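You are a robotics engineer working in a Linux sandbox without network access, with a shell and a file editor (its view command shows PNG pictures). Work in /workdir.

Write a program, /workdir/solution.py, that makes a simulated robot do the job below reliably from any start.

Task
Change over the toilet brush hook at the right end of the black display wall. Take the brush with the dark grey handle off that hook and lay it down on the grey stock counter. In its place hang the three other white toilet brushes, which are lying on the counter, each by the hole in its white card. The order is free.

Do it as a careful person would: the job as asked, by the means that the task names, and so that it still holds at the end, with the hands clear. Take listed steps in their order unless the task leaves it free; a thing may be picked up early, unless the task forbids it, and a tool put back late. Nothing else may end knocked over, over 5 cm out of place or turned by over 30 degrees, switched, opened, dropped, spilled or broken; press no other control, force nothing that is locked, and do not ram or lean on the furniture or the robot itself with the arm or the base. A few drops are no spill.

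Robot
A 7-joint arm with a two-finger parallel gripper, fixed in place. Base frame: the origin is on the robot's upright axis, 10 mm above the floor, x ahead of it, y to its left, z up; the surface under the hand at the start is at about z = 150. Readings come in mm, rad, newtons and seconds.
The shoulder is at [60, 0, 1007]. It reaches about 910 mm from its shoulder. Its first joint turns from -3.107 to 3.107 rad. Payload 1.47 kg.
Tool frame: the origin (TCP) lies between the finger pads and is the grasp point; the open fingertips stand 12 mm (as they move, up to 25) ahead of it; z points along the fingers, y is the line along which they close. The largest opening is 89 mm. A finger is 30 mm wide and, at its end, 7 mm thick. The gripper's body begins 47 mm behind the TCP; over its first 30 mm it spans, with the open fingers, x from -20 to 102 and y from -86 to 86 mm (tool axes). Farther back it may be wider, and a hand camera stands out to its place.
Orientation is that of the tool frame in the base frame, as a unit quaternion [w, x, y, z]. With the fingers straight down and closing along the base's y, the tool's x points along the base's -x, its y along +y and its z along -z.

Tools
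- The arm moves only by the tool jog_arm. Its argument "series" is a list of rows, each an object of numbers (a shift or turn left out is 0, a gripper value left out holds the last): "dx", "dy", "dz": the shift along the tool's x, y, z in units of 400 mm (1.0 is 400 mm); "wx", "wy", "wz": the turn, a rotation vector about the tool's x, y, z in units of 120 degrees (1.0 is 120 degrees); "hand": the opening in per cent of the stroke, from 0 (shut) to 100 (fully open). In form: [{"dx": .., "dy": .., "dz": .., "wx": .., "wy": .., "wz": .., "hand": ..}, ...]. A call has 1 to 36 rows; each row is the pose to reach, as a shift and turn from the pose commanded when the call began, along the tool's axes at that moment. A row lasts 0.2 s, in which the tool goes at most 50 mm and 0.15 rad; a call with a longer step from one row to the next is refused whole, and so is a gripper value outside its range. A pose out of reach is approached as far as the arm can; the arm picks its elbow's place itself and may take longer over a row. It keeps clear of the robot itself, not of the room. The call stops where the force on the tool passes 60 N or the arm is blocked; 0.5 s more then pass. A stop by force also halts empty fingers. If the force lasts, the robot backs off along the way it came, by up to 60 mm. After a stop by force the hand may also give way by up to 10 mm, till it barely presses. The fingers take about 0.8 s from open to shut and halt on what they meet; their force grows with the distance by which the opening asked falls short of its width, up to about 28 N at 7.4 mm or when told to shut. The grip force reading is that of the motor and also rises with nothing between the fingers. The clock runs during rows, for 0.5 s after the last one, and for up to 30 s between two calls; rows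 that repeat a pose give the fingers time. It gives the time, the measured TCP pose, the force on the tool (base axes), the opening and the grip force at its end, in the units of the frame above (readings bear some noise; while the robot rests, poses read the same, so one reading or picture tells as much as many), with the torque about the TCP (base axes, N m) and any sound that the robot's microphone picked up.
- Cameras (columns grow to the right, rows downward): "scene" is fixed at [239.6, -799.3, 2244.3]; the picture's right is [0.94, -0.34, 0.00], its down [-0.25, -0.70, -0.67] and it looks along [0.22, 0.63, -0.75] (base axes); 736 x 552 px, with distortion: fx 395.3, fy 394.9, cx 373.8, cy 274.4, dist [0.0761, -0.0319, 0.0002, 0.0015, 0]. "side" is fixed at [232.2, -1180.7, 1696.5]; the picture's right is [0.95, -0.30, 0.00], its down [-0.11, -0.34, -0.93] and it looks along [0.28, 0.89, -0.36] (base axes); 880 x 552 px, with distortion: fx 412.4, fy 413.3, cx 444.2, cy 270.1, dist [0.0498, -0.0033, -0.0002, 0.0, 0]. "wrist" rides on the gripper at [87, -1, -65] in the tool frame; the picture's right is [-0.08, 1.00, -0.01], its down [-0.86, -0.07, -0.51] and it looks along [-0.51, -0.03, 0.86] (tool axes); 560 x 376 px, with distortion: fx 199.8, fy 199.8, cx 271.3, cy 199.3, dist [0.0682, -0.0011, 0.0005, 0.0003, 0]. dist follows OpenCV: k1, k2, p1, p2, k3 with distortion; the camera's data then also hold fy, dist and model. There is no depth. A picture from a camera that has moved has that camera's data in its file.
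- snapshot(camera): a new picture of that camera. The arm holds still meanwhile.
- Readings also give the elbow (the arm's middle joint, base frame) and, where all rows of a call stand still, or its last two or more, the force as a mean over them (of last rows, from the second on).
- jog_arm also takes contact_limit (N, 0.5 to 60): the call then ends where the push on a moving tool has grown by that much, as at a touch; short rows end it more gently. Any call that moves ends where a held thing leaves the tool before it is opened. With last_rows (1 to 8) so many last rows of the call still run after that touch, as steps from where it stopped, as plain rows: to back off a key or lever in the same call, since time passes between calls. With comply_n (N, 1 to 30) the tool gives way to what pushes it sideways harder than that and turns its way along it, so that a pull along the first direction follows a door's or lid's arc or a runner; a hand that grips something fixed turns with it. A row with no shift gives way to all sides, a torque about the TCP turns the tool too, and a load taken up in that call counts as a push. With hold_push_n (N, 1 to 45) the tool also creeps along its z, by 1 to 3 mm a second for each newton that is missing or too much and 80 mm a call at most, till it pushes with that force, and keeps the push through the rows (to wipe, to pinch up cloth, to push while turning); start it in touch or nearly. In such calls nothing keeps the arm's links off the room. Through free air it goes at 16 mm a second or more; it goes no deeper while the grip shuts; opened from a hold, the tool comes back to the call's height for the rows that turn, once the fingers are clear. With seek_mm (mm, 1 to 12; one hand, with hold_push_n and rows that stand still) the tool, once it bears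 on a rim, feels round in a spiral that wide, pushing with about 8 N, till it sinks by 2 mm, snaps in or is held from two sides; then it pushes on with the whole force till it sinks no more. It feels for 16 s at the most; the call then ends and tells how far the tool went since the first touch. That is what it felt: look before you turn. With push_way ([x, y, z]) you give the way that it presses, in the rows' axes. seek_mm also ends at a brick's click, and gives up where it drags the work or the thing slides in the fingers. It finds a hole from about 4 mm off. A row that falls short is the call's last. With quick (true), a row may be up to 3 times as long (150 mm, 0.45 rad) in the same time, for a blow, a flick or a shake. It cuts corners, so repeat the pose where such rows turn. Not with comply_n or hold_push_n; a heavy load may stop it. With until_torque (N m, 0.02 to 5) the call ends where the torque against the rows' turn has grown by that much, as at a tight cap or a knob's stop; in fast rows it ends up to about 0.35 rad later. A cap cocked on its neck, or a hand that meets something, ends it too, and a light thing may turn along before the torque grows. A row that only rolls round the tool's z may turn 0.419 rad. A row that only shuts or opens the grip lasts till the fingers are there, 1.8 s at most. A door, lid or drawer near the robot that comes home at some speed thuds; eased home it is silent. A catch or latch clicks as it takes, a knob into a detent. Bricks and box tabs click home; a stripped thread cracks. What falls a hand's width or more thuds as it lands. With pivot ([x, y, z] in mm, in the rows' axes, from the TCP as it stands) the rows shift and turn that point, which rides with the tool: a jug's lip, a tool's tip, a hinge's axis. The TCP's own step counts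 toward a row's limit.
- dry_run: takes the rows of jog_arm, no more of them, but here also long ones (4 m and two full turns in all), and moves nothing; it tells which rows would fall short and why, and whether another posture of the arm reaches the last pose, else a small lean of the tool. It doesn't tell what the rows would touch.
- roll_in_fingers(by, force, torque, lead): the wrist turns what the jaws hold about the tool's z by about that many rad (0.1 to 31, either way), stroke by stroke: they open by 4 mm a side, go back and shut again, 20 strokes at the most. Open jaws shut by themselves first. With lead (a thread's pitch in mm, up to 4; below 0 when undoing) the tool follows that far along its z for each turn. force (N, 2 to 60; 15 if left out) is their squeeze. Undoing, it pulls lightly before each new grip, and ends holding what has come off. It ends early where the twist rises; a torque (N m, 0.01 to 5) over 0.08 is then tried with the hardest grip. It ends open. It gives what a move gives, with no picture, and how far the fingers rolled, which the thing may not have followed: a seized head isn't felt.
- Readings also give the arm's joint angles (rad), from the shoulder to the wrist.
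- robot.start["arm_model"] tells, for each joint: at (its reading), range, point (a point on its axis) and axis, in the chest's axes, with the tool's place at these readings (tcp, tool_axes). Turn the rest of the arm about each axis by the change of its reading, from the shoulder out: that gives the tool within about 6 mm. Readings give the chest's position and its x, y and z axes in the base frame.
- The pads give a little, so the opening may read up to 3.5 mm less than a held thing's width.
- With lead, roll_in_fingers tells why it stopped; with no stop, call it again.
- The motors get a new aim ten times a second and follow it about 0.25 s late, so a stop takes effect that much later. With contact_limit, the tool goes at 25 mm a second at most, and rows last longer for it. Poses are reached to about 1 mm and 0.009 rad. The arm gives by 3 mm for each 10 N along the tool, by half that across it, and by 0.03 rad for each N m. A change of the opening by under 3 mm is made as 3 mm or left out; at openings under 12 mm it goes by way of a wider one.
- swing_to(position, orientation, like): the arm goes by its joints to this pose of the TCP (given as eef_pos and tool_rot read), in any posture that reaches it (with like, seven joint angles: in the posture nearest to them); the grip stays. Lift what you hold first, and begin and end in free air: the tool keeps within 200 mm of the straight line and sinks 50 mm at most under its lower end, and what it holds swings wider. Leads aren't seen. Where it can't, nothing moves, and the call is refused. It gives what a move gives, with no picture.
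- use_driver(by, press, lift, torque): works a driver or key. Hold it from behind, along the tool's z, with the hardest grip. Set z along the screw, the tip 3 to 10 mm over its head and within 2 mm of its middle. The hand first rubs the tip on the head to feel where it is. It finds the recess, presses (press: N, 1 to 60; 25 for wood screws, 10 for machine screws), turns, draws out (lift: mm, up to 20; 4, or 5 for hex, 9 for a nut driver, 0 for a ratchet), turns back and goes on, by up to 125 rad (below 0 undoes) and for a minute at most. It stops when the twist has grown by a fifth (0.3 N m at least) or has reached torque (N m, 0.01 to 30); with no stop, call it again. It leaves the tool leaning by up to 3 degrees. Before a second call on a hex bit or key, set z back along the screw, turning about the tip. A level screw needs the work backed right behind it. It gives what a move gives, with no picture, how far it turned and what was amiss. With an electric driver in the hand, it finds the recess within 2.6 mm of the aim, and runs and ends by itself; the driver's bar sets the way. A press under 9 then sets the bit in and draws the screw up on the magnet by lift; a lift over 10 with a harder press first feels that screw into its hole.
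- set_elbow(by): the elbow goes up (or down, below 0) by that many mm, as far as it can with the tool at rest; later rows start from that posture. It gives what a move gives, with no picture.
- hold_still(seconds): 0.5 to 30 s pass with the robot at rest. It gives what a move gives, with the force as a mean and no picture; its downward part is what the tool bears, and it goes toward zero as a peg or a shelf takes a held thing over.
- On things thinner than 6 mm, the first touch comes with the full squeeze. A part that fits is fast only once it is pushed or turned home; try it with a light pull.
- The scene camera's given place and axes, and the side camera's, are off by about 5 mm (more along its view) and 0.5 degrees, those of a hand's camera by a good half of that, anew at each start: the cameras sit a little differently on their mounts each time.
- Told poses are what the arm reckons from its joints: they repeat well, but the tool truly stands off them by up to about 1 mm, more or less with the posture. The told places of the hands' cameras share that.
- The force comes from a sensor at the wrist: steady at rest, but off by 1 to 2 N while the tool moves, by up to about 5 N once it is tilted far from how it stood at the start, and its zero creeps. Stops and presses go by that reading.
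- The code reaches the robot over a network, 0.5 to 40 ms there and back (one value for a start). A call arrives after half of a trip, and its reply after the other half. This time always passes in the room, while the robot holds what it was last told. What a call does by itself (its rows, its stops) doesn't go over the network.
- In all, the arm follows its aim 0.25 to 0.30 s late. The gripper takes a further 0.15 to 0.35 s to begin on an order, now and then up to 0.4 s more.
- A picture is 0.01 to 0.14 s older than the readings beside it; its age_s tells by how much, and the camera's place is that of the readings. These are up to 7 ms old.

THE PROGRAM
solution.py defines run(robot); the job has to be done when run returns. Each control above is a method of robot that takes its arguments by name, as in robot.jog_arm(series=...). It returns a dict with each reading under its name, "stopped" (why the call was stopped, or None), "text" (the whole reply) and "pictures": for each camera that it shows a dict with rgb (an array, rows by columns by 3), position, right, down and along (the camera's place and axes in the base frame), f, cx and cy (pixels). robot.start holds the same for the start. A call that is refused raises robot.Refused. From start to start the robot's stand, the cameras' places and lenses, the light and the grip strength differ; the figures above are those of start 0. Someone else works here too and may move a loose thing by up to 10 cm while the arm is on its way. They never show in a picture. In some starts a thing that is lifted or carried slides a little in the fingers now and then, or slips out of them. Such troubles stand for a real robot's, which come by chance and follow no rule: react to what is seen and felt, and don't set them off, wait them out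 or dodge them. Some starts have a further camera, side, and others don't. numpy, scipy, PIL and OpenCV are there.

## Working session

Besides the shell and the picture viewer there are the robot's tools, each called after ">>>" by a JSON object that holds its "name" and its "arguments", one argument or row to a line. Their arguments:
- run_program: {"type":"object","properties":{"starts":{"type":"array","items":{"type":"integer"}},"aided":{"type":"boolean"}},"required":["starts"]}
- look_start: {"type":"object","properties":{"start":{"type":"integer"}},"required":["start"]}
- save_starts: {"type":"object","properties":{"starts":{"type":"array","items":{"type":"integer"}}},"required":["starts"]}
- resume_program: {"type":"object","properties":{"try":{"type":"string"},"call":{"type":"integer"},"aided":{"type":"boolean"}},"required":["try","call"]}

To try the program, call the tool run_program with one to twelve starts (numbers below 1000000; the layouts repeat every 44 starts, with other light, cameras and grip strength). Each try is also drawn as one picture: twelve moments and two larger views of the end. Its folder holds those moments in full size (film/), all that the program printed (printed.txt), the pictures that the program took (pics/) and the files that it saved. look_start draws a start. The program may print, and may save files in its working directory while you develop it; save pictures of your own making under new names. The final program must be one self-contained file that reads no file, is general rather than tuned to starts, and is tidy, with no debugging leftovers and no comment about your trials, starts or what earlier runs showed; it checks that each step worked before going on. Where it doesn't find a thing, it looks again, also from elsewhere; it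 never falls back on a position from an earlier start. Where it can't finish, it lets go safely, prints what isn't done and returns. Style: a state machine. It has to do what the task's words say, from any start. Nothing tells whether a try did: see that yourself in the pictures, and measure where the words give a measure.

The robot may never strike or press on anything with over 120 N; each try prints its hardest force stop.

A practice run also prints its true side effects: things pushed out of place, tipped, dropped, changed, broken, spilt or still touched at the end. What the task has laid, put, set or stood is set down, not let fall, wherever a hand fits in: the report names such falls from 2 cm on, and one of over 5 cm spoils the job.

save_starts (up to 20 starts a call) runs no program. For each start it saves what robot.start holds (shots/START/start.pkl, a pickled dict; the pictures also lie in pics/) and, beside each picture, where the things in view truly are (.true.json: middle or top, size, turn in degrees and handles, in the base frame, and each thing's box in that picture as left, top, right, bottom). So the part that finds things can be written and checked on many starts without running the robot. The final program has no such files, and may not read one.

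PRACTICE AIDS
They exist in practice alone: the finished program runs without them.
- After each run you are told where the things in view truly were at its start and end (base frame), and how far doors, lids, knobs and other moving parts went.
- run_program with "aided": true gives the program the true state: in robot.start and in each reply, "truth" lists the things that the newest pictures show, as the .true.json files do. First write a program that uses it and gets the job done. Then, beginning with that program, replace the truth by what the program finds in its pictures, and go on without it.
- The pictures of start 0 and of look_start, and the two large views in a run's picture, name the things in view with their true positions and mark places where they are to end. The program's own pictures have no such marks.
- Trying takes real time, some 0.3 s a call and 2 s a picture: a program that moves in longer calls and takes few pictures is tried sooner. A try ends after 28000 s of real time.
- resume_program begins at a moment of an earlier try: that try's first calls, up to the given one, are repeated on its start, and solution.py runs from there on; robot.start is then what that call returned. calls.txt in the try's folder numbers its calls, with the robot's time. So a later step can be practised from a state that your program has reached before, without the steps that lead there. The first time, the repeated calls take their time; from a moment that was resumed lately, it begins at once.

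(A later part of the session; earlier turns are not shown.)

```bash
cd /workdir && sed -n 1,330p parts/g_job.py
```

```text
# ---------------------------------------------------------------- looking around

class Eyes:
    """Takes pictures, and carries the hand camera to where they are taken."""

    SHIFTS = [np.zeros(3)] + [size * way for size in (-90, -50, -20, 20, 50, 90) for way in np.eye(3)]
    TURNS = list(itertools.product((0, -10, 10, -20, 20), repeat=2))

    def __init__(self, robot, arm):
        self.robot, self.arm = robot, arm
        self.fix = Pose()
        self.latest = View(robot.start["pictures"]["wrist"], tool=arm.pose, opening=arm.width)
        self.mount = arm.pose.inverse()(self.latest.pose.p)
        self.count, self.tag = 0, ""  #DBG

    def scene(self):
        return View(self.robot.snapshot(camera="scene")["pictures"]["scene"])

    def hand(self):
        picture = self.robot.snapshot(camera="wrist")["pictures"]["wrist"]
        self.latest = View(picture, self.fix, self.arm.pose, self.arm.width)
        import pickle; self.count += 1; pickle.dump({"pictures": {"wrist": picture}, "pose": (self.arm.reading["eef_pos"], self.arm.reading["tool_rot"]), "q": self.arm.joints, "opening": self.arm.width, "fix": (self.fix.p, self.fix.R)}, open(f"w{self.count:03d}.pkl", "wb")); print(f"  pic {self.count}")  #DBG
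        return self.latest

    def would_see(self, points):
        """Whether all these points, given in the tool frame, are in the hand camera's sight."""
        return self.latest.read(self.latest.grey, self.latest.tool([points]))[1].all()

    def tour(self, frame, stops, subject, stray):
        """Pictures of the subject's points from near each stop (camera place, heading, tilt) in a frame."""
        views = []
        for place, heading, tilt in stops:
            place = place + self.arm.dice.uniform(-stray, stray, 3)
            choices = []
            for left, up in self.TURNS:
                R = frame.R @ facing(rad(heading + left), rad(tilt + up))
                for shift in self.SHIFTS:
                    pose = Pose(frame(place + shift) - R @ self.mount, R)
                    if self.would_see(pose.inverse()(frame(subject))):
                        pose.note = (shift, left, up)  #DBG
                        choices.append((np.linalg.norm(shift) / 25 + math.hypot(left, up) / 20, [pose], pose))
            pose = self.arm.easiest(choices, roaming=True)
            if not pose or pose.note[0].any() or any(pose.note[1:]): print("  stop changed", place, pose and pose.note)  #DBG
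            if pose:
                self.arm.travel(pose)
                views.append(self.hand())
        if len(views) < min(2, len(stops)):
            raise Trouble("the camera cannot be brought into place")
        return views


# ---------------------------------------------------------------- the job

class State(enum.Enum):
    SURVEY = enum.auto()
    FIND_OLD = enum.auto()
    UNHOOK = enum.auto()
    LAY_DOWN = enum.auto()
    MEASURE_HOOK = enum.auto()
    PICK = enum.auto()
    HANG = enum.auto()
    CHECK_HOOK = enum.auto()
    CHECK_COUNTER = enum.auto()
    FINISH = enum.auto()


# Tours of the hand camera: its stops (place, heading, tilt), and points that it has to see.
# They are laid out round the middle of the counter's brushes, the hook's bend and the old brush's shaft.
CALIBRATION_TOUR = [((-40, 20, 330), 0, 40), ((-70, 150, 330), 90, -5)], [(0, 0, 0)]
COUNTER_TOUR = [((-110, 20, 380), -90, 25), ((-20, -70, 380), -80, 38), ((70, 100, 370), -70, 35)], [(0, 0, 0)]
WIDE_TOUR = [((80, -60, 400), -70, 30), ((-20, 190, 380), -80, 35), ((-150, -120, 400), -90, 35)], [(0, 0, 0)]
WALL_TOUR = ([((-140, 260, 580), 55, 114), ((-270, 170, 610), 45, 111), ((-200, 280, 710), 45, 100)],
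             [(0, 640, 480), (0, 640, 740)])
HOOK_TOUR = ([((-160, -76, 25), 0, 105), ((-145, -128, -22), 10, 118), ((-175, -92, -95), 0, 128)],
             [(-25, 3, 15), (40, 0, -5)])
SHAFT_TOUR = [((-170, -140, -30), 12, 120), ((-210, -20, -40), 0, 125)], [(0, 0, 15), (0, 0, -60)]

UPRIGHT = np.array([EZ, EY, -EX]).T     # a hanging brush's axes in the hook's frame
# Ways (cost, turn) to hold a brush at the hook's tip. Leaning by half the tip's rise suits the hole
# best; another lean or some twist may leave the wrist more room.
ATTITUDES = [(abs(13 - lean) / 3 + twist / 8, np.radians((0, lean, twist)))
             for lean in (13, 16, 10, 7) for twist in (0, 5, 10)]
SLOTS = (130, 82, 34)                   # where the new brushes go, behind the hook's bend
IN_FRONT = -45                          # a new brush there is just clear of the tip
BESIDE = np.array([-15, -105, 0])       # from there to where it waits
EYE_PLAY = 4                            # this lift puts the wire in the middle of the old brush's eye
THREADED = 20                           # a brush there is safely on the hook
HOVER = 120                             # a brush this far above the counter is clear of the things on it
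JAWS = 40                               # the opening for going round a shaft
FINGERTIPS = np.array([(x, y, fingertip_reach(19)) for x in (-15, 15) for y in (-15, 15)])      # round a shaft
PLAN_HALF, PLAN_CELL = 480, 1.5         # the size and the step of the counter's plan
LIKELY = 0.5                            # the least support for a fit where a thing is expected
SURE = 0.72                             # and where it is searched for

# How far a guessed pose may be off: three shifts, three turns.
LYING = (15, 15, 2, 0.1, 0.02, 0.1)
PROPPED = (15, 15, 12, 0.3, 0.08, 0.1)
HANGING = (8, 8, 8, 0, 0.03, 0.03)
HUNG = (3, 8, 8, 0.2, 0.05, 0.05)
HELD = (15, 2, 4, 0.2, 0.15, 0.03)


def grasp(x, tilt, depth):
    """The tool's pose in a brush's frame.

    The tapered shaft is pinched where it leaves the pads towards the hole: at x, depth behind the fingertips.
    """
    R = facing(0, tilt)
    return Pose(x * EX - R @ (15, 0, FINGERTIPS[0, 2] - depth), R)


def bite(grip):
    """How far the fingertips reach past the shaft's axis."""
    return -grip(FINGERTIPS)[:, 2].min()


class Pickup:
    """A way to take a lying brush, as tool poses in its frame.

    The counter lets the fingertips only just past the shaft's axis. Rocking the closed hand from the
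    first tilt to a greater one, while the brush's head rests on the counter, gives a deeper hold.
    """

    BITE = 9.5

    def __init__(self, x, first, last):
        depth = self.BITE / math.cos(first) - 30 * max(0.0, math.tan(first))
        self.close, self.hold = grasp(x, first, depth), grasp(x, last, depth)
        # The brush's card rises meanwhile, so the hand turns somewhat farther than the hold does.
        tilts = np.linspace(first, last + 0.14 * (last - first), 13)[1:] if last > first else ()
        grips = [grasp(x, tilt, depth) for tilt in tilts]
        self.rocking = [grip.shifted((bite(grip) - self.BITE + 1) * EZ) for grip in grips]
        self.end = (self.rocking or [self.close])[-1]
        self.stations = [self.close, self.end, self.end.shifted(HOVER * EZ)] if self.rocking else [self.close]


class Job:
    """The state machine. Each state's method does one step, checks it and returns the next state."""

    PATIENCE = 6        # failures of one state, counted anew after each brush that is hung
    MOST_STEPS = 70
    MOST_SHIFTS = 7

    def __init__(self, robot):
        self.robot = robot
        self.arm = Arm(robot)
        self.eyes = Eyes(robot, self.arm)
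        self.state = State.SURVEY
        self.failures = collections.Counter()
        self.counter = None         # frame on the counter's top amid the brushes, x to the wall
        self.plan = None            # a grid of points at its height
        self.top = None             # which of them lie on its top
        self.counter_views = []     # pictures of the counter, kept while the hand stays there
        self.vacated = None         # where the held brush lay
        self.hook = None            # frame at the hook's bend
        self.hook_measured = False
        self.pickups = {}           # for each kind of new brush, the (cost, Pickup) that reach the hook
        self.old_pose = None        # where the old brush was last known to be
        self.old_off = False
        self.old_lies = False
        self.shifts = 0             # how often a new brush was moved only to take it anew
        self.kind = None            # the kind of brush in the hand
        self.held = None            # its pose in the tool frame
        self.hung = {}              # the kind of brush at each taken place along the hook

    def run(self):
        steps = {State.SURVEY: self.survey, State.FIND_OLD: self.find_old, State.UNHOOK: self.unhook,
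                 State.LAY_DOWN: self.lay_down, State.MEASURE_HOOK: self.measure_hook,
                 State.PICK: self.pick, State.HANG: self.hang,
                 State.CHECK_HOOK: self.check_hook, State.CHECK_COUNTER: self.check_counter}
        for _ in range(self.MOST_STEPS):
            if self.state is State.FINISH:
                break
            print("==", self.state.name, self.arm.reading["time"])  #DBG
            try:
                self.state = steps[self.state]()
            except (Trouble, self.robot.Refused) as trouble:
                print(f"{self.state.name}: {trouble}")
                self.failures[self.state] += 1
                self.state = self.next_step() if self.failures[self.state] < self.PATIENCE else State.FINISH
        self.finish()

    def next_step(self):
        if self.kind and not self.gripping():
            self.hold(None)
        if self.kind:
            return State.LAY_DOWN
        if self.counter is None:
            return State.SURVEY
        if not self.old_off:
            return State.FIND_OLD
        if not self.hook_measured:
            return State.MEASURE_HOOK
        return State.PICK if len(self.hung) < len(SLOTS) else State.CHECK_COUNTER

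    # ------------------------------------------------------------ states

    def survey(self):
        """Find the counter by the brushes on it, and calibrate the hand camera on its top."""
        shoulder = self.arm.body.shoulder
        views = [self.eyes.scene()]
        if self.failures[State.SURVEY]:
            stops = [((200, 0, 330), heading, 45) for heading in (-100, -50, 0)]
            views += self.eyes.tour(Pose(shoulder), stops, [(200, 0, -100)], self.stray)
        worktop = np.r_[shoulder[:2], 905]
        spots = [(pose((-70, 0, -SHAFT_HEIGHT)), score) for view in views
                 for pose, score in spot_lying(view, worktop, 1050)]
        if not spots:
            raise Trouble("no brushes are seen")
        places, scores = map(np.array, zip(*spots))
        groups = (np.linalg.norm(places - places[:, None], axis=2) < 220) * scores ** 4
        middle = np.average(places, axis=0, weights=groups[groups.sum(axis=1).argmax()])
        bearing = math.atan2(*(middle - shoulder)[1::-1])
        counter = level(middle, bearing + (room_heading(views) - bearing) % rad(90))
        self.furnish(counter)
        self.arm.grip(JAWS)
        views = self.eyes.tour(counter, *COUNTER_TOUR, self.stray)
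        views += self.eyes.tour(counter, *CALIBRATION_TOUR, self.stray)
        self.eyes.fix, middle[2] = calibrate(views, middle)
        counter = level(middle, bearing + (room_heading(views) - bearing) % rad(90))
        if not find_lying(views[:3], counter, LYING):
            raise Trouble("no brushes are seen on the counter")
        self.plan = counter(floor_plan(np.zeros(3), PLAN_HALF, PLAN_CELL))
        self.top = counter_top(views, self.plan)
        self.counter = counter
        print("counter", show(counter))  #DBG
        return self.next_step()

    def find_old(self):
        """Find the dark-handled brush that hangs farthest to the right, and the hook through its eye."""
        room = Pose(self.arm.body.shoulder, self.counter.R)
        views = self.eyes.tour(self.counter, *WALL_TOUR, self.stray)
        fits = [OLD_BRUSH.fit(views, [Pose(place, room.R @ UPRIGHT)], HANGING)
                for place, _ in spot_hanging(views, room, (280, -100, 300), (850, 520, 750))]
        print("hanging", [(show(p), round(s, 2)) for p, s in fits])  #DBG
        poses = [pose for pose, share in fits if share > SURE]
        if not poses:
            raise Trouble("the brush with the dark grey handle is not seen")
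        pose = min(poses, key=lambda pose: room.inverse()(pose.p)[1:].sum())
        eye = Pose(pose(OLD_BRUSH.hole + EYE_PLAY * EX), room.R)
        self.furnish(self.counter, eye * Pose(-25 * EX))
        views = self.eyes.tour(eye * Pose(-25 * EX), *HOOK_TOUR, self.stray / 2)
        views_of_shaft = self.eyes.tour(Pose(pose.p, room.R), *SHAFT_TOUR, self.stray)
        pose, share = OLD_BRUSH.fit(views_of_shaft, [pose], HANGING)
        eye = Pose(pose(OLD_BRUSH.hole + EYE_PLAY * EX), room.R)
        hook, tip_share = fit_hook(views, eye, range(-10, -140, -10), (8, 2, 3, 0.003, 0.003, 0.003))
        print("old", show(pose), round(share, 2), "eye", show(eye), "hook", show(hook), round(tip_share, 2))  #DBG
        if share < LIKELY or tip_share < 0.3:
            raise Trouble("the hook's tip is not seen")
        self.old_pose, self.hook = pose, hook
        self.furnish(self.counter, hook)
        return State.UNHOOK

    def unhook(self):
        """Take the old brush at its balance point and draw it off the hook."""
        arm, pose = self.arm, self.old_pose

        def eye_in_hand():
            return self.fit_held(self.view_of_held())[0](OLD_BRUSH.hole)

        out = self.on_hook(OLD_BRUSH, IN_FRONT - 35)
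        grasps = [(abs(tilt - 45) / 5, grasp(OLD_BRUSH.balance + 3, rad(tilt), 6)) for tilt in range(45, 10, -5)]
        grip = arm.easiest([(cost, [out * grip], grip) for cost, grip in grasps])
        if not grip:
            raise Trouble("the old brush is out of reach")
        arm.grip(JAWS + 15)
        ready = pose * grip.shifted(80 * EZ)
        arm.travel(ready)
        again, share = OLD_BRUSH.fit([self.eyes.hand()], [pose], (8, 8, 1, 0, 0.003, 0.03))
        if share < LIKELY or np.linalg.norm(again.p - pose.p) > 5:
            raise Trouble("the old brush has moved")
        try:
            self.take(OLD_BRUSH, pose, grip)
            arm.line(arm.pose.shifted(EYE_PLAY * EZ), 1)
            depth, before = self.depth(), eye_in_hand()
            print("  depth", depth, show(arm.pose * self.held))  #DBG
            if not self.draw(IN_FRONT + 5) or np.linalg.norm(eye_in_hand() - before) > 16:
                if self.gripping():
                    self.draw(depth)
                raise Trouble("the old brush does not come off the hook")
            self.draw(IN_FRONT - 35)
        except Trouble:
            self.let_go(JAWS)
            arm.line(arm.pose.shifted(self.hook.R @ (-50, 0, 0)), 10)
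            raise
        self.old_off = True
        arm.line(self.aside(arm.pose))
        return self.next_step()

    def lay_down(self):
        """Lay the held brush on a bare part of the counter."""
        kind = self.kind
        views, self.counter_views = self.counter_views, []
        vacated = self.vacated if views else None
        views = views or self.eyes.tour(self.counter, *COUNTER_TOUR, self.stray)
        self.see_held()
        place = (self.free_place(views, vacated)
                 or self.free_place(views + self.eyes.tour(self.counter, *WIDE_TOUR, self.stray), vacated)
                 or self.vacated)
        if not place:
            raise Trouble("there is no room on the counter")
        print("  place", show(place * Pose(kind.balance * EX)))  #DBG
        self.set_down(place, 25)
        if kind is OLD_BRUSH:
            self.old_pose = level(place.p, place.yaw)
            if not self.see_old([self.eyes.hand()]):
                return State.CHECK_COUNTER
        return self.next_step()

    def measure_hook(self):
        """Measure the hook's tip closely, with the wrist posed much as it is for hanging."""
        views = self.eyes.tour(self.hook, *HOOK_TOUR, self.stray / 2)
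        hook, share = fit_hook(views, Pose(self.hook.p, self.counter.R), (0, -10, 10, -20, 20),
                               (8, 4, 4, 0.003, 0.003, 0.003))
        print("hook", show(hook), round(share, 2))  #DBG
        for i in range(len(views)): print("   without", i, show(fit_hook(views[:i] + views[i + 1:], hook, (0,), (8, 4, 4, 0.003, 0.003, 0.003))[0]))  #DBG
        if share < LIKELY:
            raise Trouble("the hook's tip is not seen")
        self.hook, self.hook_measured = hook, True
        return self.next_step()

    def pick(self):
        """Pick up a new brush: to hang it, or else to lay it where it can be taken for hanging."""
        arm = self.arm
        arm.grip(JAWS)
        self.counter_views = self.eyes.tour(self.counter, *COUNTER_TOUR, self.stray)
        brushes = find_lying(self.counter_views, self.counter, LYING)
        if not brushes:
```

```bash
cd /workdir && sed -n 331,800p parts/g_job.py
```

```text
            self.counter_views += self.eyes.tour(self.counter, *WIDE_TOUR, self.stray)
            brushes = find_lying(self.counter_views, self.counter, PROPPED)
        if not brushes:
            raise Trouble("no new brush is seen on the counter")
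        self.pickups = self.pickups or {kind: self.pickups_for_hanging(kind) for kind in (CARD_UP, CARD_DOWN)}
        choice = arm.easiest([choice for brush in brushes for choice in self.ways_to_take(*brush)])
        if not choice:
            raise Trouble("no new brush is within reach")
        kind, pose, pickup = choice
        print("  take", kind is CARD_UP, show(pose), "/".join(str(round(v)) for v in [math.degrees(math.asin(g.R[0, 2])) for g in (pickup.close, pickup.hold)] + [pickup.close((15, 0, 15))[0] - kind.balance]), bool(pickup.rocking))  #DBG
        for move, height in ((arm.travel, HOVER), (arm.line, 40)):
            move(arm.within_reach((pose * pickup.close).shifted(height * EZ)))
            again, share = kind.fit([self.eyes.hand()], [pose], (5, 5, 0.5, 0.02, 0.004, 0.03))
            print("  again", show(again), round(share, 2))  #DBG
            if share < LIKELY or np.linalg.norm(again.p - pose.p) > 5:
                self.rise()
                raise Trouble("the brush has moved")
            pose = again
        try:
            self.take(kind, pose, pickup.close)
            if pickup.rocking and not arm.follow([pose * grip for grip in pickup.rocking], contact_limit=12):
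                raise Trouble("the hand meets something as it rocks")
            print("  rocked", arm.reading["force"], arm.at(pose * pickup.end), arm.joints, arm.body.clearance(arm.joints, False).round())  #DBG
        except Trouble:
            self.let_go(JAWS)
            raise
        finally:
            self.rise()
        self.vacated = pose
        self.shifts += not pickup.rocking
        self.hold(kind, pickup.hold.inverse())
        card_seen = self.see_held()
        if abs(turn_vector((pickup.hold * self.held).R)[1]) > rad(20) or (pickup.rocking and not card_seen):
            self.lower(pose * pickup.end, 40)
            raise Trouble("the brush tips in the fingers")
        return State.HANG if pickup.rocking else State.LAY_DOWN

    def hang(self):
        """Thread the held brush's hole over the hook's tip, slide it to its place and let it go."""
        arm, kind = self.arm, self.kind
        self.counter_views = []
        attitude = self.attitude_for(kind, self.held.inverse())[0]
        print("  attitude", attitude is None or np.degrees(attitude))  #DBG
        if attitude is None:
            raise Trouble("the hook is out of reach with this grasp")
        arm.travel(self.aside(self.on_hook(kind, IN_FRONT, attitude) * self.held.inverse()))
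        self.see_held()
        slot = max(set(SLOTS) - set(self.hung))
        try:
            offsets = ((0, 0, 0), (0, 0, 0), (0, 0, -3), (0, 0, 3), (0, 3, 0), (0, -3, 0))
            if not any(self.thread(attitude, self.hook.R @ offset) for offset in offsets):
                raise Trouble("the hole does not go over the hook")
            self.seat(slot, attitude)
        except Trouble:
            if self.gripping():
                self.hook_measured = False
                self.draw(IN_FRONT)
                arm.line(self.aside(arm.pose))
                raise
        self.hung[slot] = kind
        self.failures.clear()
        away = self.hook.R @ (min(-45, IN_FRONT - self.depth()), 0, 35)
        self.let_go(JAWS)
        arm.line(arm.pose.shifted(away), 10)
        guesses = [self.on_hook(kind, slot, (0, rad(swing), 0)) for swing in (0, -4, 4)]
        pose, share = kind.fit([self.eyes.hand()], guesses, HUNG)
        hole = self.hook.inverse()(pose(kind.hole))
        print("  hangs", hole.round(1), kind.shares, show(pose))  #DBG
        if share < LIKELY or np.linalg.norm(hole[1:]) > 12 or len(self.hung) == len(SLOTS):
            return State.CHECK_HOOK
        return self.next_step()

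    def check_hook(self):
        """Count from the side how many of the brushes that were let go do hang on the hook."""
        views = self.eyes.tour(self.counter, *WALL_TOUR, self.stray)
        shafts = []
        for x in range(0, SLOTS[0] + 40, 12):
            pose, share = CARD_UP.fit(views, [self.on_hook(CARD_UP, x)], HUNG, shaft_only=True)
            place = self.hook.inverse()(pose(CARD_UP.balance * EX))
            if share > LIKELY and abs(place[1]) < 20 and all(abs(place[0] - other) > 15 for other in shafts):
                print("  shaft", place.round(1), round(share, 2))  #DBG
                shafts.append(place[0])
        if len(shafts) < len(self.hung):
            self.failures[self.state] += 1
            if self.failures[self.state] % 2:
                return State.CHECK_HOOK
            self.hung = dict(list(self.hung.items())[:len(shafts)])
        return self.next_step()

    def check_counter(self):
        """See that the old brush lies on the counter."""
        if not self.see_old(self.eyes.tour(self.counter, *COUNTER_TOUR, self.stray)):
            raise Trouble("the old brush is not seen on the counter")
        return State.FINISH if len(self.hung) == len(SLOTS) else self.next_step()

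    def finish(self):
        """Put down whatever is still held, and tell what is left undone."""
        for yaw in (0, 180, 90, -90):
            if self.kind and self.gripping():
                try:
                    self.set_down(self.counter * level(self.kind.height * EZ, rad(yaw)) * Pose(-self.kind.balance * EX), 60)
                except (Trouble, self.robot.Refused) as trouble:
                    print(f"FINISH: {trouble}")
        undone = [text for done, text in (
            (self.old_off, "the brush with the dark grey handle has not been taken off the hook"),
            (self.old_lies, "the brush with the dark grey handle is not seen lying on the counter"),
            (len(self.hung) == len(SLOTS), f"only {len(self.hung)} of the {len(SLOTS)} new brushes hang on the hook"),
            (not self.gripping(), "a brush is still in the hand")) if not done]
        print("Not done: " + "; ".join(undone) if undone else "Done: the hook is changed over.")

    # ------------------------------------------------------------ shared steps

    @property
    def stray(self):
        """Each new attempt at a state looks from somewhere else."""
        return min(40, 15 * self.failures[self.state])

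    def furnish(self, counter, hook=None):
        """Tell the arm what to keep off: the counter, the walls, the hook and the goods to its left."""
        far, body = 2000, self.arm.body
        body.walls = [(counter, (330, -far, -far), (far, far, far)), (counter, (200, 170, -far), (far, far, far))]
        body.goods = [(counter, (-290, -far, -far), (far, 170, 40)), (counter, (-far, -far, -far), (far, far, -70))]
        if hook:
            body.walls += [(hook, (85, 105, -90), (far, far, far)), (hook, (-60, 270, -far), (far, far, far)),
                           (hook, (-far, -12, -far), (-255, far, -475))]
            body.goods += [(hook, (-20, -10, -10), (far, 10, 150)), (hook, (8, -45, -450), (far, 45, 0))]
        else:
            body.goods += [(counter, (-40, 560, 290), (far, far, far)), (counter, (-far, 605, -far), (-240, far, 280))]

    def gripping(self):
        return 12 < self.arm.width < 26

    def hold(self, kind, held=None):
        self.kind, self.held = kind, held
        self.arm.body.load = np.c_[held(kind.discs * (1, 1, 0)), kind.discs[:, 2]] if kind else np.zeros((0, 4))

    def let_go(self, opening):
        self.arm.grip(opening)
        self.hold(None)

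    def rise(self):
        """Go straight up from the counter."""
        for height, pace in ((35, 8), (HOVER - 35, 20)):
            self.arm.line(self.arm.within_reach(self.arm.pose.shifted(height * EZ)), pace)

    def take(self, kind, pose, grip):
        """Go round a brush's shaft and close on it."""
        self.arm.line(self.arm.within_reach(pose * grip.shifted(35 * EZ)))
        self.arm.line(pose * grip, 3, contact_limit=6)
        if not self.arm.at(pose * grip):
            raise Trouble("the fingers do not get round the shaft")
        self.arm.grip(0)
        print("  grip", self.arm.width, self.arm.reading["force"], self.arm.reading["gripper_force"])  #DBG
        if not self.gripping():
            raise Trouble("the fingers did not close on the shaft")
        self.hold(kind, self.arm.pose.inverse() * pose)

    def set_down(self, place, highest):
        """Carry the held brush over a place on the counter, and lay it there."""
        self.arm.travel(self.arm.within_reach((place * self.held.inverse()).shifted(HOVER * EZ)))
        self.see_held()
        self.lower(place * self.held.inverse(), highest)

    def lower(self, tool, highest):
        """Sink till the brush is borne, with the fingertips at most highest above the counter, and let go."""
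        arm = self.arm
        bottom = tool.shifted((self.counter.p[2] - tool(FINGERTIPS)[:, 2].min()) * EZ)
        arm.line(arm.within_reach(bottom.shifted((highest + 25) * EZ)))
        for _ in range(3):
            arm.line(bottom.shifted(-10 * EZ), 2, contact_limit=2.5)
            height = arm.pose.p[2] - bottom.p[2]
            print("  laid at", round(height, 1), bool(arm.reading["stopped"]), arm.reading["force"])  #DBG
            if height < 16:
                break
        if self.gripping() and not -5 < height < highest:
            self.rise()
            raise Trouble("the brush does not come to rest on the counter's top")
        self.let_go(JAWS - 6)
        self.rise()

    def see_old(self, views):
        """Tell whether the old brush lies on the counter near where it was laid."""
        shifts = sorted(itertools.product(range(-120, 121, 20), repeat=2), key=np.linalg.norm)
        guesses = [self.old_pose * Pose((x, y, 0)) for x, y in shifts]
        pose, share = OLD_BRUSH.fit(views, guesses, (10, 10, 4, 0, 0.03, 0.1))
        print("  old lies", show(pose), share)  #DBG
        self.old_lies = share > SURE
        return self.old_lies

    def view_of_held(self):
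        if not self.gripping():
            raise Trouble("the brush slipped out")
        return self.eyes.hand()

    def fit_held(self, view, shaft_only=False):
        """How a picture shows the brush to sit in the fingers, and how well. The pads keep its shaft midway."""
        axis = self.held.R[:, 0]
        midway = Pose(self.held.p * (1, 0, 1), turn(np.cross(axis, unit(axis * (1, 0, 1)))) @ self.held.R)
        pinch = Pose(midway(self.kind.balance * EX))
        swings = (0, -10, 10, -20, 20) + ((-30, 30, -40, 40) if shaft_only else ())
        guesses = [view.tool * pinch * Pose(R=turn(rad(swing) * EY)) * pinch.inverse() * midway * Pose(slip * EX)
                   for swing in swings for slip in ((0,) if shaft_only else (0, -15, 15, -30))]
        spread = np.multiply(HELD, (1, 1, 1, self.kind is not OLD_BRUSH, 1, 1))
        pose, share = self.kind.fit([view], guesses, spread, shaft_only)
        new = view.tool.inverse() * pose; d = self.held.inverse() * new; print("  held", self.kind.shares, "hole", new(self.kind.hole).round(1), "d", d(self.kind.balance * EX).round(1) - self.kind.balance * EX, np.degrees(turn_vector(d.R)).round(1), self.arm.width)  #DBG
        return view.tool.inverse() * pose, share

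    def see_held(self):
        """Note how the brush sits in the fingers now; tell whether more than its shaft showed that."""
        view = self.view_of_held()
        whole = len(self.kind.parts_in_sight([view], view.tool * self.held)) > 1
        for shaft_only in (False, True) if whole else (True,):
            held, share = self.fit_held(view, shaft_only)
            if share > LIKELY:
                self.hold(self.kind, held)
                return not shaft_only
        return False

    def on_wire(self, x):
        """The point of the hook's wire at x; beyond the tip the way levels off."""
        return self.hook((x, 0, np.interp(x, (1.5 * TIP[0], 0), (1.5 * TIP[2], 0))))

    def on_hook(self, kind, x, attitude=(0, 0, 0)):
        """The pose of a brush with its hole round the wire at x."""
        return Pose(self.on_wire(x), self.hook.R @ turn(attitude) @ UPRIGHT) * Pose(-kind.hole)

    def depth(self):
        """How far behind the hook's bend the held brush's hole is."""
        return self.hook.inverse()((self.arm.pose * self.held)(self.kind.hole))[0]

    def aside(self, front):
        """The easiest tool pose to the right of one in front of the hook: there is room for a swing."""
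        poses = [level(front.p + self.hook.R @ BESIDE, rad(yaw)) * Pose(R=front.R) for yaw in (-20, -10, 0, 10)]
        return min(poses, key=lambda pose: round(self.arm.body.posture(pose)[1], 0))

    def draw(self, depth):
        """Shift the held brush along the wire to a depth; tell whether it went freely."""
        start, now = self.arm.pose, self.depth()
        return self.arm.follow([start.shifted(self.on_wire(x) - self.on_wire(now))
                                for x in np.linspace(now, depth, 30)], contact_limit=10)

    def thread(self, attitude, offset):
        """One try at the hook's tip. A miss swings the brush in the fingers, which the camera sees."""
        arm, kind = self.arm, self.kind

        def tool(x):
            return self.on_hook(kind, x, attitude).shifted(offset) * self.held.inverse()

        if not (arm.line(tool(IN_FRONT - 3), 5, contact_limit=6) and self.see_held() and arm.line(tool(IN_FRONT), 5)):
            raise Trouble("the card cannot be brought before the hook")
        for begin, end in ((IN_FRONT + 3, -8), (-6, THREADED)):
            print("  hole at", self.hook.inverse()((arm.pose * self.held)(kind.hole)).round(1), arm.reading["force"])  #DBG
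            hole = self.held(kind.hole)
            free = arm.follow([tool(x) for x in range(begin, end + 1, 2)], contact_limit=6)
            if not (self.see_held() and free and np.linalg.norm(self.held(kind.hole) - hole) < 8):
                print("  MISS", arm.reading["stopped"])  #DBG
                self.draw(IN_FRONT - 5)
                return False
        return True

    def seat(self, slot, attitude):
        """Slide the threaded brush to its place, turning it upright, and lower it till the hook bears it."""
        arm, kind = self.arm, self.kind
        arm.follow([self.on_hook(kind, THREADED + share * (slot - THREADED), (1 - share) * attitude) * self.held.inverse()
                    for share in np.linspace(0, 1, 24)], contact_limit=10)
        print("  slid", arm.reading["stopped"], arm.reading["force"], show(arm.pose * self.held * Pose(kind.hole, UPRIGHT.T)))  #DBG
        before = arm.feel()
        for _ in range(10):
            arm.line(arm.pose.shifted(-1.2 * EZ))
            if arm.reading["force"][2] - before[2] > 1.5:
                print("  borne", arm.reading["force"], self.hook.inverse()((arm.pose * self.held)(kind.hole)).round(1))  #DBG
                return
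        raise Trouble("the hook does not bear the brush")

    def pickups_for_hanging(self, kind):
        """Pickups, cheapest first, that reach the hook and leave the card's lower end in the camera's sight."""
        pickups = []
        for first, last, shown in itertools.product((0, 20), (30, 35, 40, 44, 48), (20, 11)):
            corners = [(shown, y, kind.face * CARD_OFFSET) for y in (-42, 42)]
            for shift in range(-2, 40, 2):
                pickup = Pickup(kind.balance + shift, rad(first), rad(last))
                if self.eyes.would_see(pickup.hold.inverse()(corners)):
                    cost = max(0, shift) / 3 + first / 5 + abs(last - 44) / 8 + (20 - shown) / 2
                    pickups.append((cost + self.attitude_for(kind, pickup.hold)[1], pickup))
                    break
        pickups = sorted((way for way in pickups if way[0] < math.inf), key=lambda way: way[0])
        return [(cost - pickups[0][0], pickup) for cost, pickup in pickups]

    def attitude_for(self, kind, grip):
        """The best way to bring a brush before the hook in this grasp, and its cost; (None, inf) out of reach."""
        best = None, math.inf
        for extra, attitude in sorted(ATTITUDES, key=lambda way: way[0]):
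            if extra < best[1]:
                strain = self.arm.body.posture(self.on_hook(kind, IN_FRONT, attitude) * grip)[1]
                if strain < Arm.STRAIN and extra + 1.5 * strain < best[1]:
                    best = attitude, extra + 1.5 * strain
        return best

    def ways_to_take(self, kind, pose):
        """Choices of pickup for a lying brush; those that only serve to move it cost more each time."""
        ways = list(self.pickups[kind])
        for tilt, shift in itertools.product(range(-35, 36, 5), (0, 8, 16)) if self.shifts < self.MOST_SHIFTS else ():
            cost = 5 + 3 * self.shifts + abs(tilt) / 10 + shift / 8
            ways.append((cost, Pickup(kind.balance + shift, rad(tilt), rad(tilt))))
        return [(cost, [pose * grip for grip in pickup.stations], (kind, pose, pickup)) for cost, pickup in ways]

    def free_place(self, views, vacated):
        """The pose on the counter at which the held brush has room and is within easy reach."""
        kind, plan, cell, half = self.kind, self.plan, PLAN_CELL, PLAN_HALF
        bare = bare_counter(views, plan)[0]
        if vacated:
            for middle, radius in zip(vacated(kind.discs * (1, 1, 0)), kind.discs[:, 2]):
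                bare |= np.linalg.norm((plan - middle)[..., :2], axis=2) < radius + 12
        bare &= self.top
        room = np.float32(ndimage.distance_transform_edt(bare) - ndimage.distance_transform_edt(~bare)) * cell
        now = self.held.inverse()
        if kind is OLD_BRUSH:
            ways = [((roll / 12) ** 2, roll, [now]) for roll in (0, -10, 10, -20, 20)]
        else:
            later = self.pickups[kind][:3] + [(20, Pickup(kind.balance, tilt, tilt)) for tilt in (-0.2, 0.2)]
            ways = [(cost, 0, [now] + pickup.stations) for cost, pickup in later]
        well_inside = ndimage.distance_transform_edt(self.top) * cell > 60
        spots = floor_plan(kind.height * EZ, half, cell)[::7, ::7][well_inside[::7, ::7]]
        choices = []
        for (cost, roll, grips), yaw in itertools.product(ways, range(0, 360, 5)):
            turned = Pose(R=turn(rad(yaw) * EZ) @ turn(rad(roll) * EX)) * Pose(-kind.balance * EX)
            discs = spots[:, None, :2] + turned(kind.discs * (1, 1, 0))[:, :2]
            gaps = (sample(room, (discs + half) / cell) - kind.discs[:, 2]).min(axis=1)
            stretch = np.max([self.arm.body.stretch(self.counter * turned * grip, spots @ self.counter.R.T)
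                              for grip in grips], axis=0)
            costs = cost + (np.maximum(0, 25 - gaps) / 8) ** 2 + (np.maximum(0, stretch - 590) / 30) ** 2
            costs[(gaps < -10) | (stretch > 643)] = math.inf
            if costs.min() < math.inf:
                place = self.counter * turned.shifted(spots[costs.argmin()])
                choices.append((costs.min(), [place * grip for grip in grips], place))
        place = self.arm.easiest(choices)
        im = np.uint8(np.dstack([views[0].read(views[0].grey, plan)[0] * .6 + 90 * bare] * 3)); [cv2.circle(im, tuple(np.int32((self.counter.inverse()(place(d * (1, 1, 0)))[:2] + half) / cell).tolist()), int(d[2] / cell), (0, 0, 255)) for d in kind.discs if place]; cv2.imwrite(f"map{self.eyes.count:03d}.png", im[::-1])  #DBG
        return place


def find_lying(views, counter, spread):
    """The new brushes that lie on the counter, each as (kind, pose)."""
    found = []
    tried = []  #DBG
    spots = sorted((spot for view in views for spot in spot_lying(view, counter.p, 560)), key=lambda s: -s[1])
    for guess, _ in spots[:16]:
        if any(np.all(np.abs(pose.inverse()(guess.p)) < (120, 20, 40)) for _, pose in found):
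            continue
        kind = CARD_DOWN if handle_shows(views, guess) else CARD_UP
        pose, share = kind.fit(views, [guess * Pose(x * EX) for x in (0, -15, 15)], spread)
        tried.append(kind.shares)  #DBG
        if share > SURE:
            found.append((kind, pose))
            print("  lying", kind is CARD_UP, show(pose), kind.shares, round(_, 2))  #DBG
    print("  tried", [min(t) for t in tried])  #DBG
    return found


def handle_shows(views, pose):
    """Whether a lying brush has its coloured handle on top of its card."""
    card = pose([[(x, y, 5) for x in range(70, 125, 5)] for y in range(-20, 21, 2)])
    ratios = []
    for view in views:
        pale, seen = view.read(view.pale, card)
        if seen.all():
            ratios.append(pale.mean(axis=1).min() / (pale.mean(axis=1).max() + 1))
    print("  handle", np.round(ratios, 2))  #DBG
    return bool(ratios) and np.median(ratios) < 0.6


TRUE = [Pose()]  #DBG
def show(P): P = TRUE[0].inverse() * P; return f"{P.p.round(1)} {np.degrees(Rotation.from_matrix(P.R @ UPRIGHT.T if P.R[2, 0] > .8 else P.R).as_euler('xyz')).round(1)}"  #DBG
def run(robot):
    import builtins; log = open("log.txt", "w"); globals()["print"] = lambda *a: (builtins.print(*a, file=log, flush=True), len(a) == 1 and ": " in a[0] and builtins.print(a[0][:110]))  #DBG
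    np.set_printoptions(precision=2, suppress=True, linewidth=200)  #DBG
    for o in robot.start.get("truth") or []:  #DBG
        if o["name"] == "brush hook": TRUE[0] = level(o["top"], rad(o["yaw"] + 90))  #DBG
    Job(robot).run()
```

```bash
cd /workdir && cat ed.py fk.sh sm.sh lg.sh hd.sh; cat fake.py; cat t32.py; ls runs | tail -20
```

```text
def sub(p, pairs):
    p='/workdir/parts/'+p+'.py'; s=open(p).read()
    for a,b in pairs:
        assert s.count(a)==1,(p,a,s.count(a))
        s=s.replace(a,b)
    open(p,'w').write(s)
def between(p,a,b,new):
    p='/workdir/parts/'+p+'.py'; s=open(p).read(); assert s.count(a)==1,a; i=s.index(a); j=s.index(b,i); open(p,'w').write(s[:i]+new+s[j:])
#!/bin/bash
cd /workdir; export OMP_NUM_THREADS=1
a=(); b=(); i=0; for x in "$@"; do if (( i++ % 2 )); then b+=($x); else a+=($x); fi; done
(timeout 560 python3 fake.py "${a[@]}" > /tmp/f1 2>&1 &  timeout 560 python3 fake.py "${b[@]}" > /tmp/f2 2>&1; wait); cat /tmp/f1 /tmp/f2
#!/bin/bash
# summary of anomalies
for r in /workdir/runs/$1*; do echo "## $(basename $r) $(grep '^==' $r/log.txt | awk '{printf "%s ", substr($2,1,1) tolower(substr($2,2,1))}')"
grep 'OFF\|SHORT\|REFUSED\|MISS\|TIGHT\|^[A-Z_]*: ' $r/log.txt | sed 's/  */ /g' | cut -c1-170; done
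#!/bin/bash
# usage: lg.sh run [from] [to]
f=/workdir/runs/$1/log.txt; [ -f $f ] || f=/workdir/runs/$1/printed.txt
grep -v '^  go _glide True\|^  handle\|^VIA 1\|^  tried\|stop changed.*)$' $f | awk '/^  pic/{printf "[%s]",$2;next}{print}' | sed 's/  */ /g;s/\[ /[/g' | cut -c1-190 | sed -n "${2:-1},${3:-400}p"
#!/bin/bash
# in-hand changes: per carry, list of slides (x,z,pitch); '.' = none, '?' = poor fit
python3 - "$@" <<'P'
import sys,re,glob,os
for r in sorted(sum((glob.glob(f'/workdir/runs/{a}*') for a in sys.argv[1:]),[])):
    f=r+'/log.txt' if os.path.exists(r+'/log.txt') else r+'/printed.txt'
    o=r.split('/')[-1]
    for l in open(f):
        if l.startswith('=='): st=l.split()[1]
        if l.startswith('  take'): take=l.split()[1][0]+l.split()[-2]
        if l.startswith('  grip'): take=take if st=='PICK' else 'old'; o+=' | '+take+' '
        if 'left the tool' in l or 'slipped' in l: o+='LOST'
        if l.startswith('  held ['):
            g=[[float(x) for x in re.findall(r'-?[\d.]+',s)] for s in re.findall(r'\[[^\]]*\]',l)]
            o+='?' if min(g[0])<.45 or len(g[0])<2 else f'({g[2][0]:.0f},{g[2][2]:.0f},{g[3][1]:.0f})' if (g[2][0]**2+g[2][2]**2)**.5>2.6 or abs(g[3][1])>3 else '.'
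    print(o)
P
# offline motion check: kinematic robot, perception replaced by truth
exec(open('dev.py').read())
import io,contextlib,re
os.makedirs('/tmp/fk',exist_ok=True)
def quat(R): x,y,z,w=Rotation.from_matrix(R).as_quat(); return [w,x,y,z]
class Fake:
    class Refused(Exception): pass
    def __init__(s,i):
        s.i=i; s.start=start(i); O,H,th=truth(i); s.F=F=Pose(O,H); s.b=Body(s.start); s.q=np.array(s.start['joint angles']); s.w=89; s.t=0
        s.b.walls=[(F,(-368,-1800,-1700),(228,-484,-775)),(F,(100,-450,-2000),(500,2000,1000)),(F,(228,-2000,-2000),(500,2000,1000)),(F,(-900,-10,-2000),(-395,1000,-480)),(F,(-45,105,-90),(200,200,400))]
        s.b.goods=[(F,(-153,-5,-10),(200,5,140)),(F,(-122,-45,-450),(200,40,0)),(F,(-368,-1800,-1700),(228,-484,-725))]
        s.M=pose_of(s.start).inverse()*View(s.start['pictures']['wrist']).pose
        bs=sorted([F.inverse()(o['centre']) for o in th if 'curved' in o['name']],key=lambda c:-c[1])
        s.things=[[k,F*level((c[0],c[1]-5*sg,-738.5),rad(yaw))*Pose((67.5,0,0))] for c,yaw,k,sg in zip(bs,(0,180,180),(CARD_UP,CARD_UP,CARD_DOWN),(1,-1,1))]
        s.things.append([OLD_BRUSH,F*Pose((-111,3,-141),UPRIGHT)]); s.held=None; s.minc=999; s.mins=999; s.maxs=0; s.fz=0; s.path=0
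    def pose(s): p,R,_,_=s.b.forward(s.q); return Pose(p[0],R[0])
    def reply(s):
        P=s.pose(); s.t+=1
        if s.held: s.held[0][1]=P*s.held[1]
        return {'eef_pos':P.p,'tool_rot':quat(P.R),'joint angles':s.q,'grip_width':s.w,'stopped':None,'time':s.t,'force':[0,0,s.fz],'gripper_force':0}
    def set_elbow(s,by):
        s.q=s.b.posture(s.pose())[0]; return s.reply()
    def hold_still(s,seconds): s.fz=0; return s.reply()
    def swing_to(s,position,orientation,like):
        q=np.array(like); path=np.linspace(s.q,q,20); s.b.load=s.job.arm.body.load; c=s.b.clearance(path,True).min(); s.path+=np.abs(q-s.q).max()
        if c<10:
            k=s.b.clearance(path,True).argmin(); ce,ra,pl,Rr=s.b.spheres(path[k:k+1]); ce=np.r_[ce[0],pl+s.b.load[:,:3]@Rr[0].T]; ra=np.r_[ra,s.b.load[:,3]]
            g=np.array([box_distance(f.inverse()(ce),lo,hi)-ra for f,lo,hi in s.b.walls+s.b.goods]); a,b=np.unravel_index(g.argmin(),g.shape)
            print('!swing clearance',round(c),s.job.state.name,'k',k,'box',a,'sphere',b,s.F.inverse()(ce[b]).round(),round(g.min()),'call',s.t)
        s.mins=min(s.mins,c); s.q=q; return s.reply()
    def jog_arm(s,series,contact_limit=None):
        P=s.pose(); s.fz+=.5; last=Pose()
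        for r in series:
            if 'hand' in r:
                s.w=r['hand']*.89; s.held=None
                if r['hand']==0: s.w=19; t=min(s.things,key=lambda t:np.linalg.norm(t[1](-100*EX)-P.p)); s.held=(t,P.inverse()*t[1])
            D=Pose(np.array([r.get(k,0) for k in('dx','dy','dz')])*400,turn(np.array([r.get(k,0) for k in('wx','wy','wz')])*rad(120)))
            st=last.inverse()*D; last=D
            if np.linalg.norm(st.p)>50 or np.linalg.norm(turn_vector(st.R))>.15: raise s.Refused('step')
            q=s.b.solve(P*D,s.q)
            if not len(q): print('!jog unreachable',s.job.state.name); break
            s.q=q[0]; c=s.b.clearance(q,False)[0]; s.minc=min(s.minc,c); s.maxs=max(s.maxs,s.b.strain(q)[0])
            if contact_limit==12 and r is series[-1]:
                G=s.held[1].inverse(); a=turn_vector(D.R)[1]/1.14; x=G((15,0,15))[0]; s.held=(s.held[0],(Pose(x*EX,turn(-abs(a)*EY))*Pose(-x*EX)*G).inverse())
            if contact_limit==2.5 and (P*D)(FINGERTIPS)[:,2].min()<s.F.p[2]-750: return dict(s.reply(),stopped='touch')
            if contact_limit==2.5 and (P*D*s.held[1]).p[2]<s.F.p[2]-750+s.held[0][0].height: return dict(s.reply(),stopped='touch')
        return s.reply()
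    def snapshot(s,camera):
        p=dict(s.start['pictures'][camera])
        if camera=='wrist':
            C=s.pose()*s.M; p.update(position=C.p,right=C.R[:,0],down=C.R[:,1],along=C.R[:,2])
        return {'pictures':{camera:p}}
_r=Arm._route
def _route(self,begin,end,bends):
    if bends==2 and not os.path.exists(f:='/tmp/fk/q_%d.pkl'%abs(hash(tuple(np.r_[begin,end].round(1))))):
        b=self.body; pickle.dump((self.robot.i,begin,end,[(f_.p,f_.R,l,h) for f_,l,h in b.walls],[(f_.p,f_.R,l,h) for f_,l,h in b.goods],b.load),open(f,'wb'))
    return _r(self,begin,end,bends)
Arm._route=_route
def go(i):
    r=Fake(i); F=r.F; TRUE[0]=F; G=globals()
    G['calibrate']=lambda v,c:(Pose(),F.p[2]-750)
    G['room_heading']=lambda v:F.yaw%rad(90)
    G['spot_lying']=lambda v,c,h:[(t[1],.3) for t in r.things[:3]]
    G['find_lying']=lambda v,c,sp:[tuple(t) for t in r.things[:3] if t[1].p[2]<1000]
    G['spot_hanging']=lambda vs,*a:[(r.things[3][1].p,1)] if all(v.read(v.grey,r.things[3][1]([[(-80,0,0),(80,0,0)]]))[1].all() for v in vs) else []
    G['fit_hook']=lambda *a:(F*Pose((-133,0,-3.7)),1)
    def fit(k,views,poses,*a,**kw): k.shares=[]; return min((t[1] for t in r.things),key=lambda p:np.linalg.norm(p.p-poses[0].p)),1
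    Brush.fit=fit
    def bare(views,plan):
        h=F.inverse()(plan); b=(h[...,0]>-362)&(h[...,0]<222)&(h[...,1]<-490)&(h[...,1]>-915)
        for k,p in r.things:
            if p.p[2]<940:
                for d in k.discs: b&=np.linalg.norm((plan-p(d*(1,1,0)))[...,:2],axis=2)>d[2]
        return b,b|True
    G['bare_counter']=bare; G['counter_top']=lambda v,p:np.pad(np.ones(np.array(p.shape[:2])-100,bool),50)
    out=io.StringIO(); t=time.time(); os.chdir('/tmp/fk')
    with contextlib.redirect_stdout(out): r.job=j=Job(r); j.run()
    os.chdir('/workdir')
    L=out.getvalue().splitlines(); open(f'/tmp/fk/log{i}.txt','w').write(out.getvalue())
    print(f'#{i} hung {len(j.hung)} swing {r.mins:.0f} jog {r.minc:.0f} strain {r.maxs:.1f} calls {r.t} pics {j.eyes.count} path {r.path:.0f} vias {sum(l.startswith("VIA") for l in L)} cpu {time.time()-t:.0f}',' '.join(l.split()[-2] for l in L if l.startswith("  take")),[l[15:-1] for l in L if l.startswith("  attitude") and "13.  0." not in l],flush=True)
    seen=set()
    for l in L:
        if re.match(r'[A-Z_]+:|!|VIA [23]|.*None$',l) and 'swing ' not in l[:9].replace('!swing','') and l not in seen and 'laid' not in l: print('    ',l); seen.add(l)
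for i in map(int,sys.argv[1:]): go(i)
exec(open('dev.py').read())
class Rb: pass
def why(b,q):
    c,r,_,_=b.spheres(q[None]); c=c[0]
    G={f'mast{k}':post_distance(c-b.chest,*p)-r for k,p in enumerate(b.MAST)}
    G.update({f'wall{k}':box_distance(f.inverse()(c),lo,hi)-r for k,(f,lo,hi) in enumerate(b.walls)})
    G['self']=np.r_[[999]*11,(np.linalg.norm(c[11:,None]-c[None,:6],axis=-1)-r[:6]).min(1)-r[11:]]
    L=sorted((g.min(),k,g.argmin()) for k,g in G.items())[:2]
    return ' '.join(f'{k}:{s}={g:.0f}' for g,k,s in L)+f' strain {b.strain(q[None])[0]:.1f}'
for i in map(int,sys.argv[1:]):
    r=Rb(); r.start=start(i); O,H,th=truth(i); F=Pose(O,H); j=Job(r); j.hook=F*Pose((-133,0,-3.7)); j.counter=F*Pose((-100,-640,-750)); j.furnish(j.counter,j.hook); b=j.arm.body
    print(i,F.inverse()(b.shoulder).round(),F.inverse()(b.chest+(-100,170,0)).round())
    for t in (30,37,44):
        G=Pickup(-112,0,rad(t)).hold
        for a in ((13,0),(13,10),(7,10),(13,15)):
            q,c=b.posture(j.on_hook(CARD_UP,IN_FRONT,np.radians((0,*a)))*G); print(' ',t,a,round(c,1),q,q is None or why(b,q))
033_start214
034_start214
035_start214
036_start214
037_start21
037_start214
038_start136
038_start214
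039_start136
039_start15
039_start184
039_start209
039_start214
039_start6
040_start181
040_start186
040_start21
041_start136
041_start214
042_start214
```

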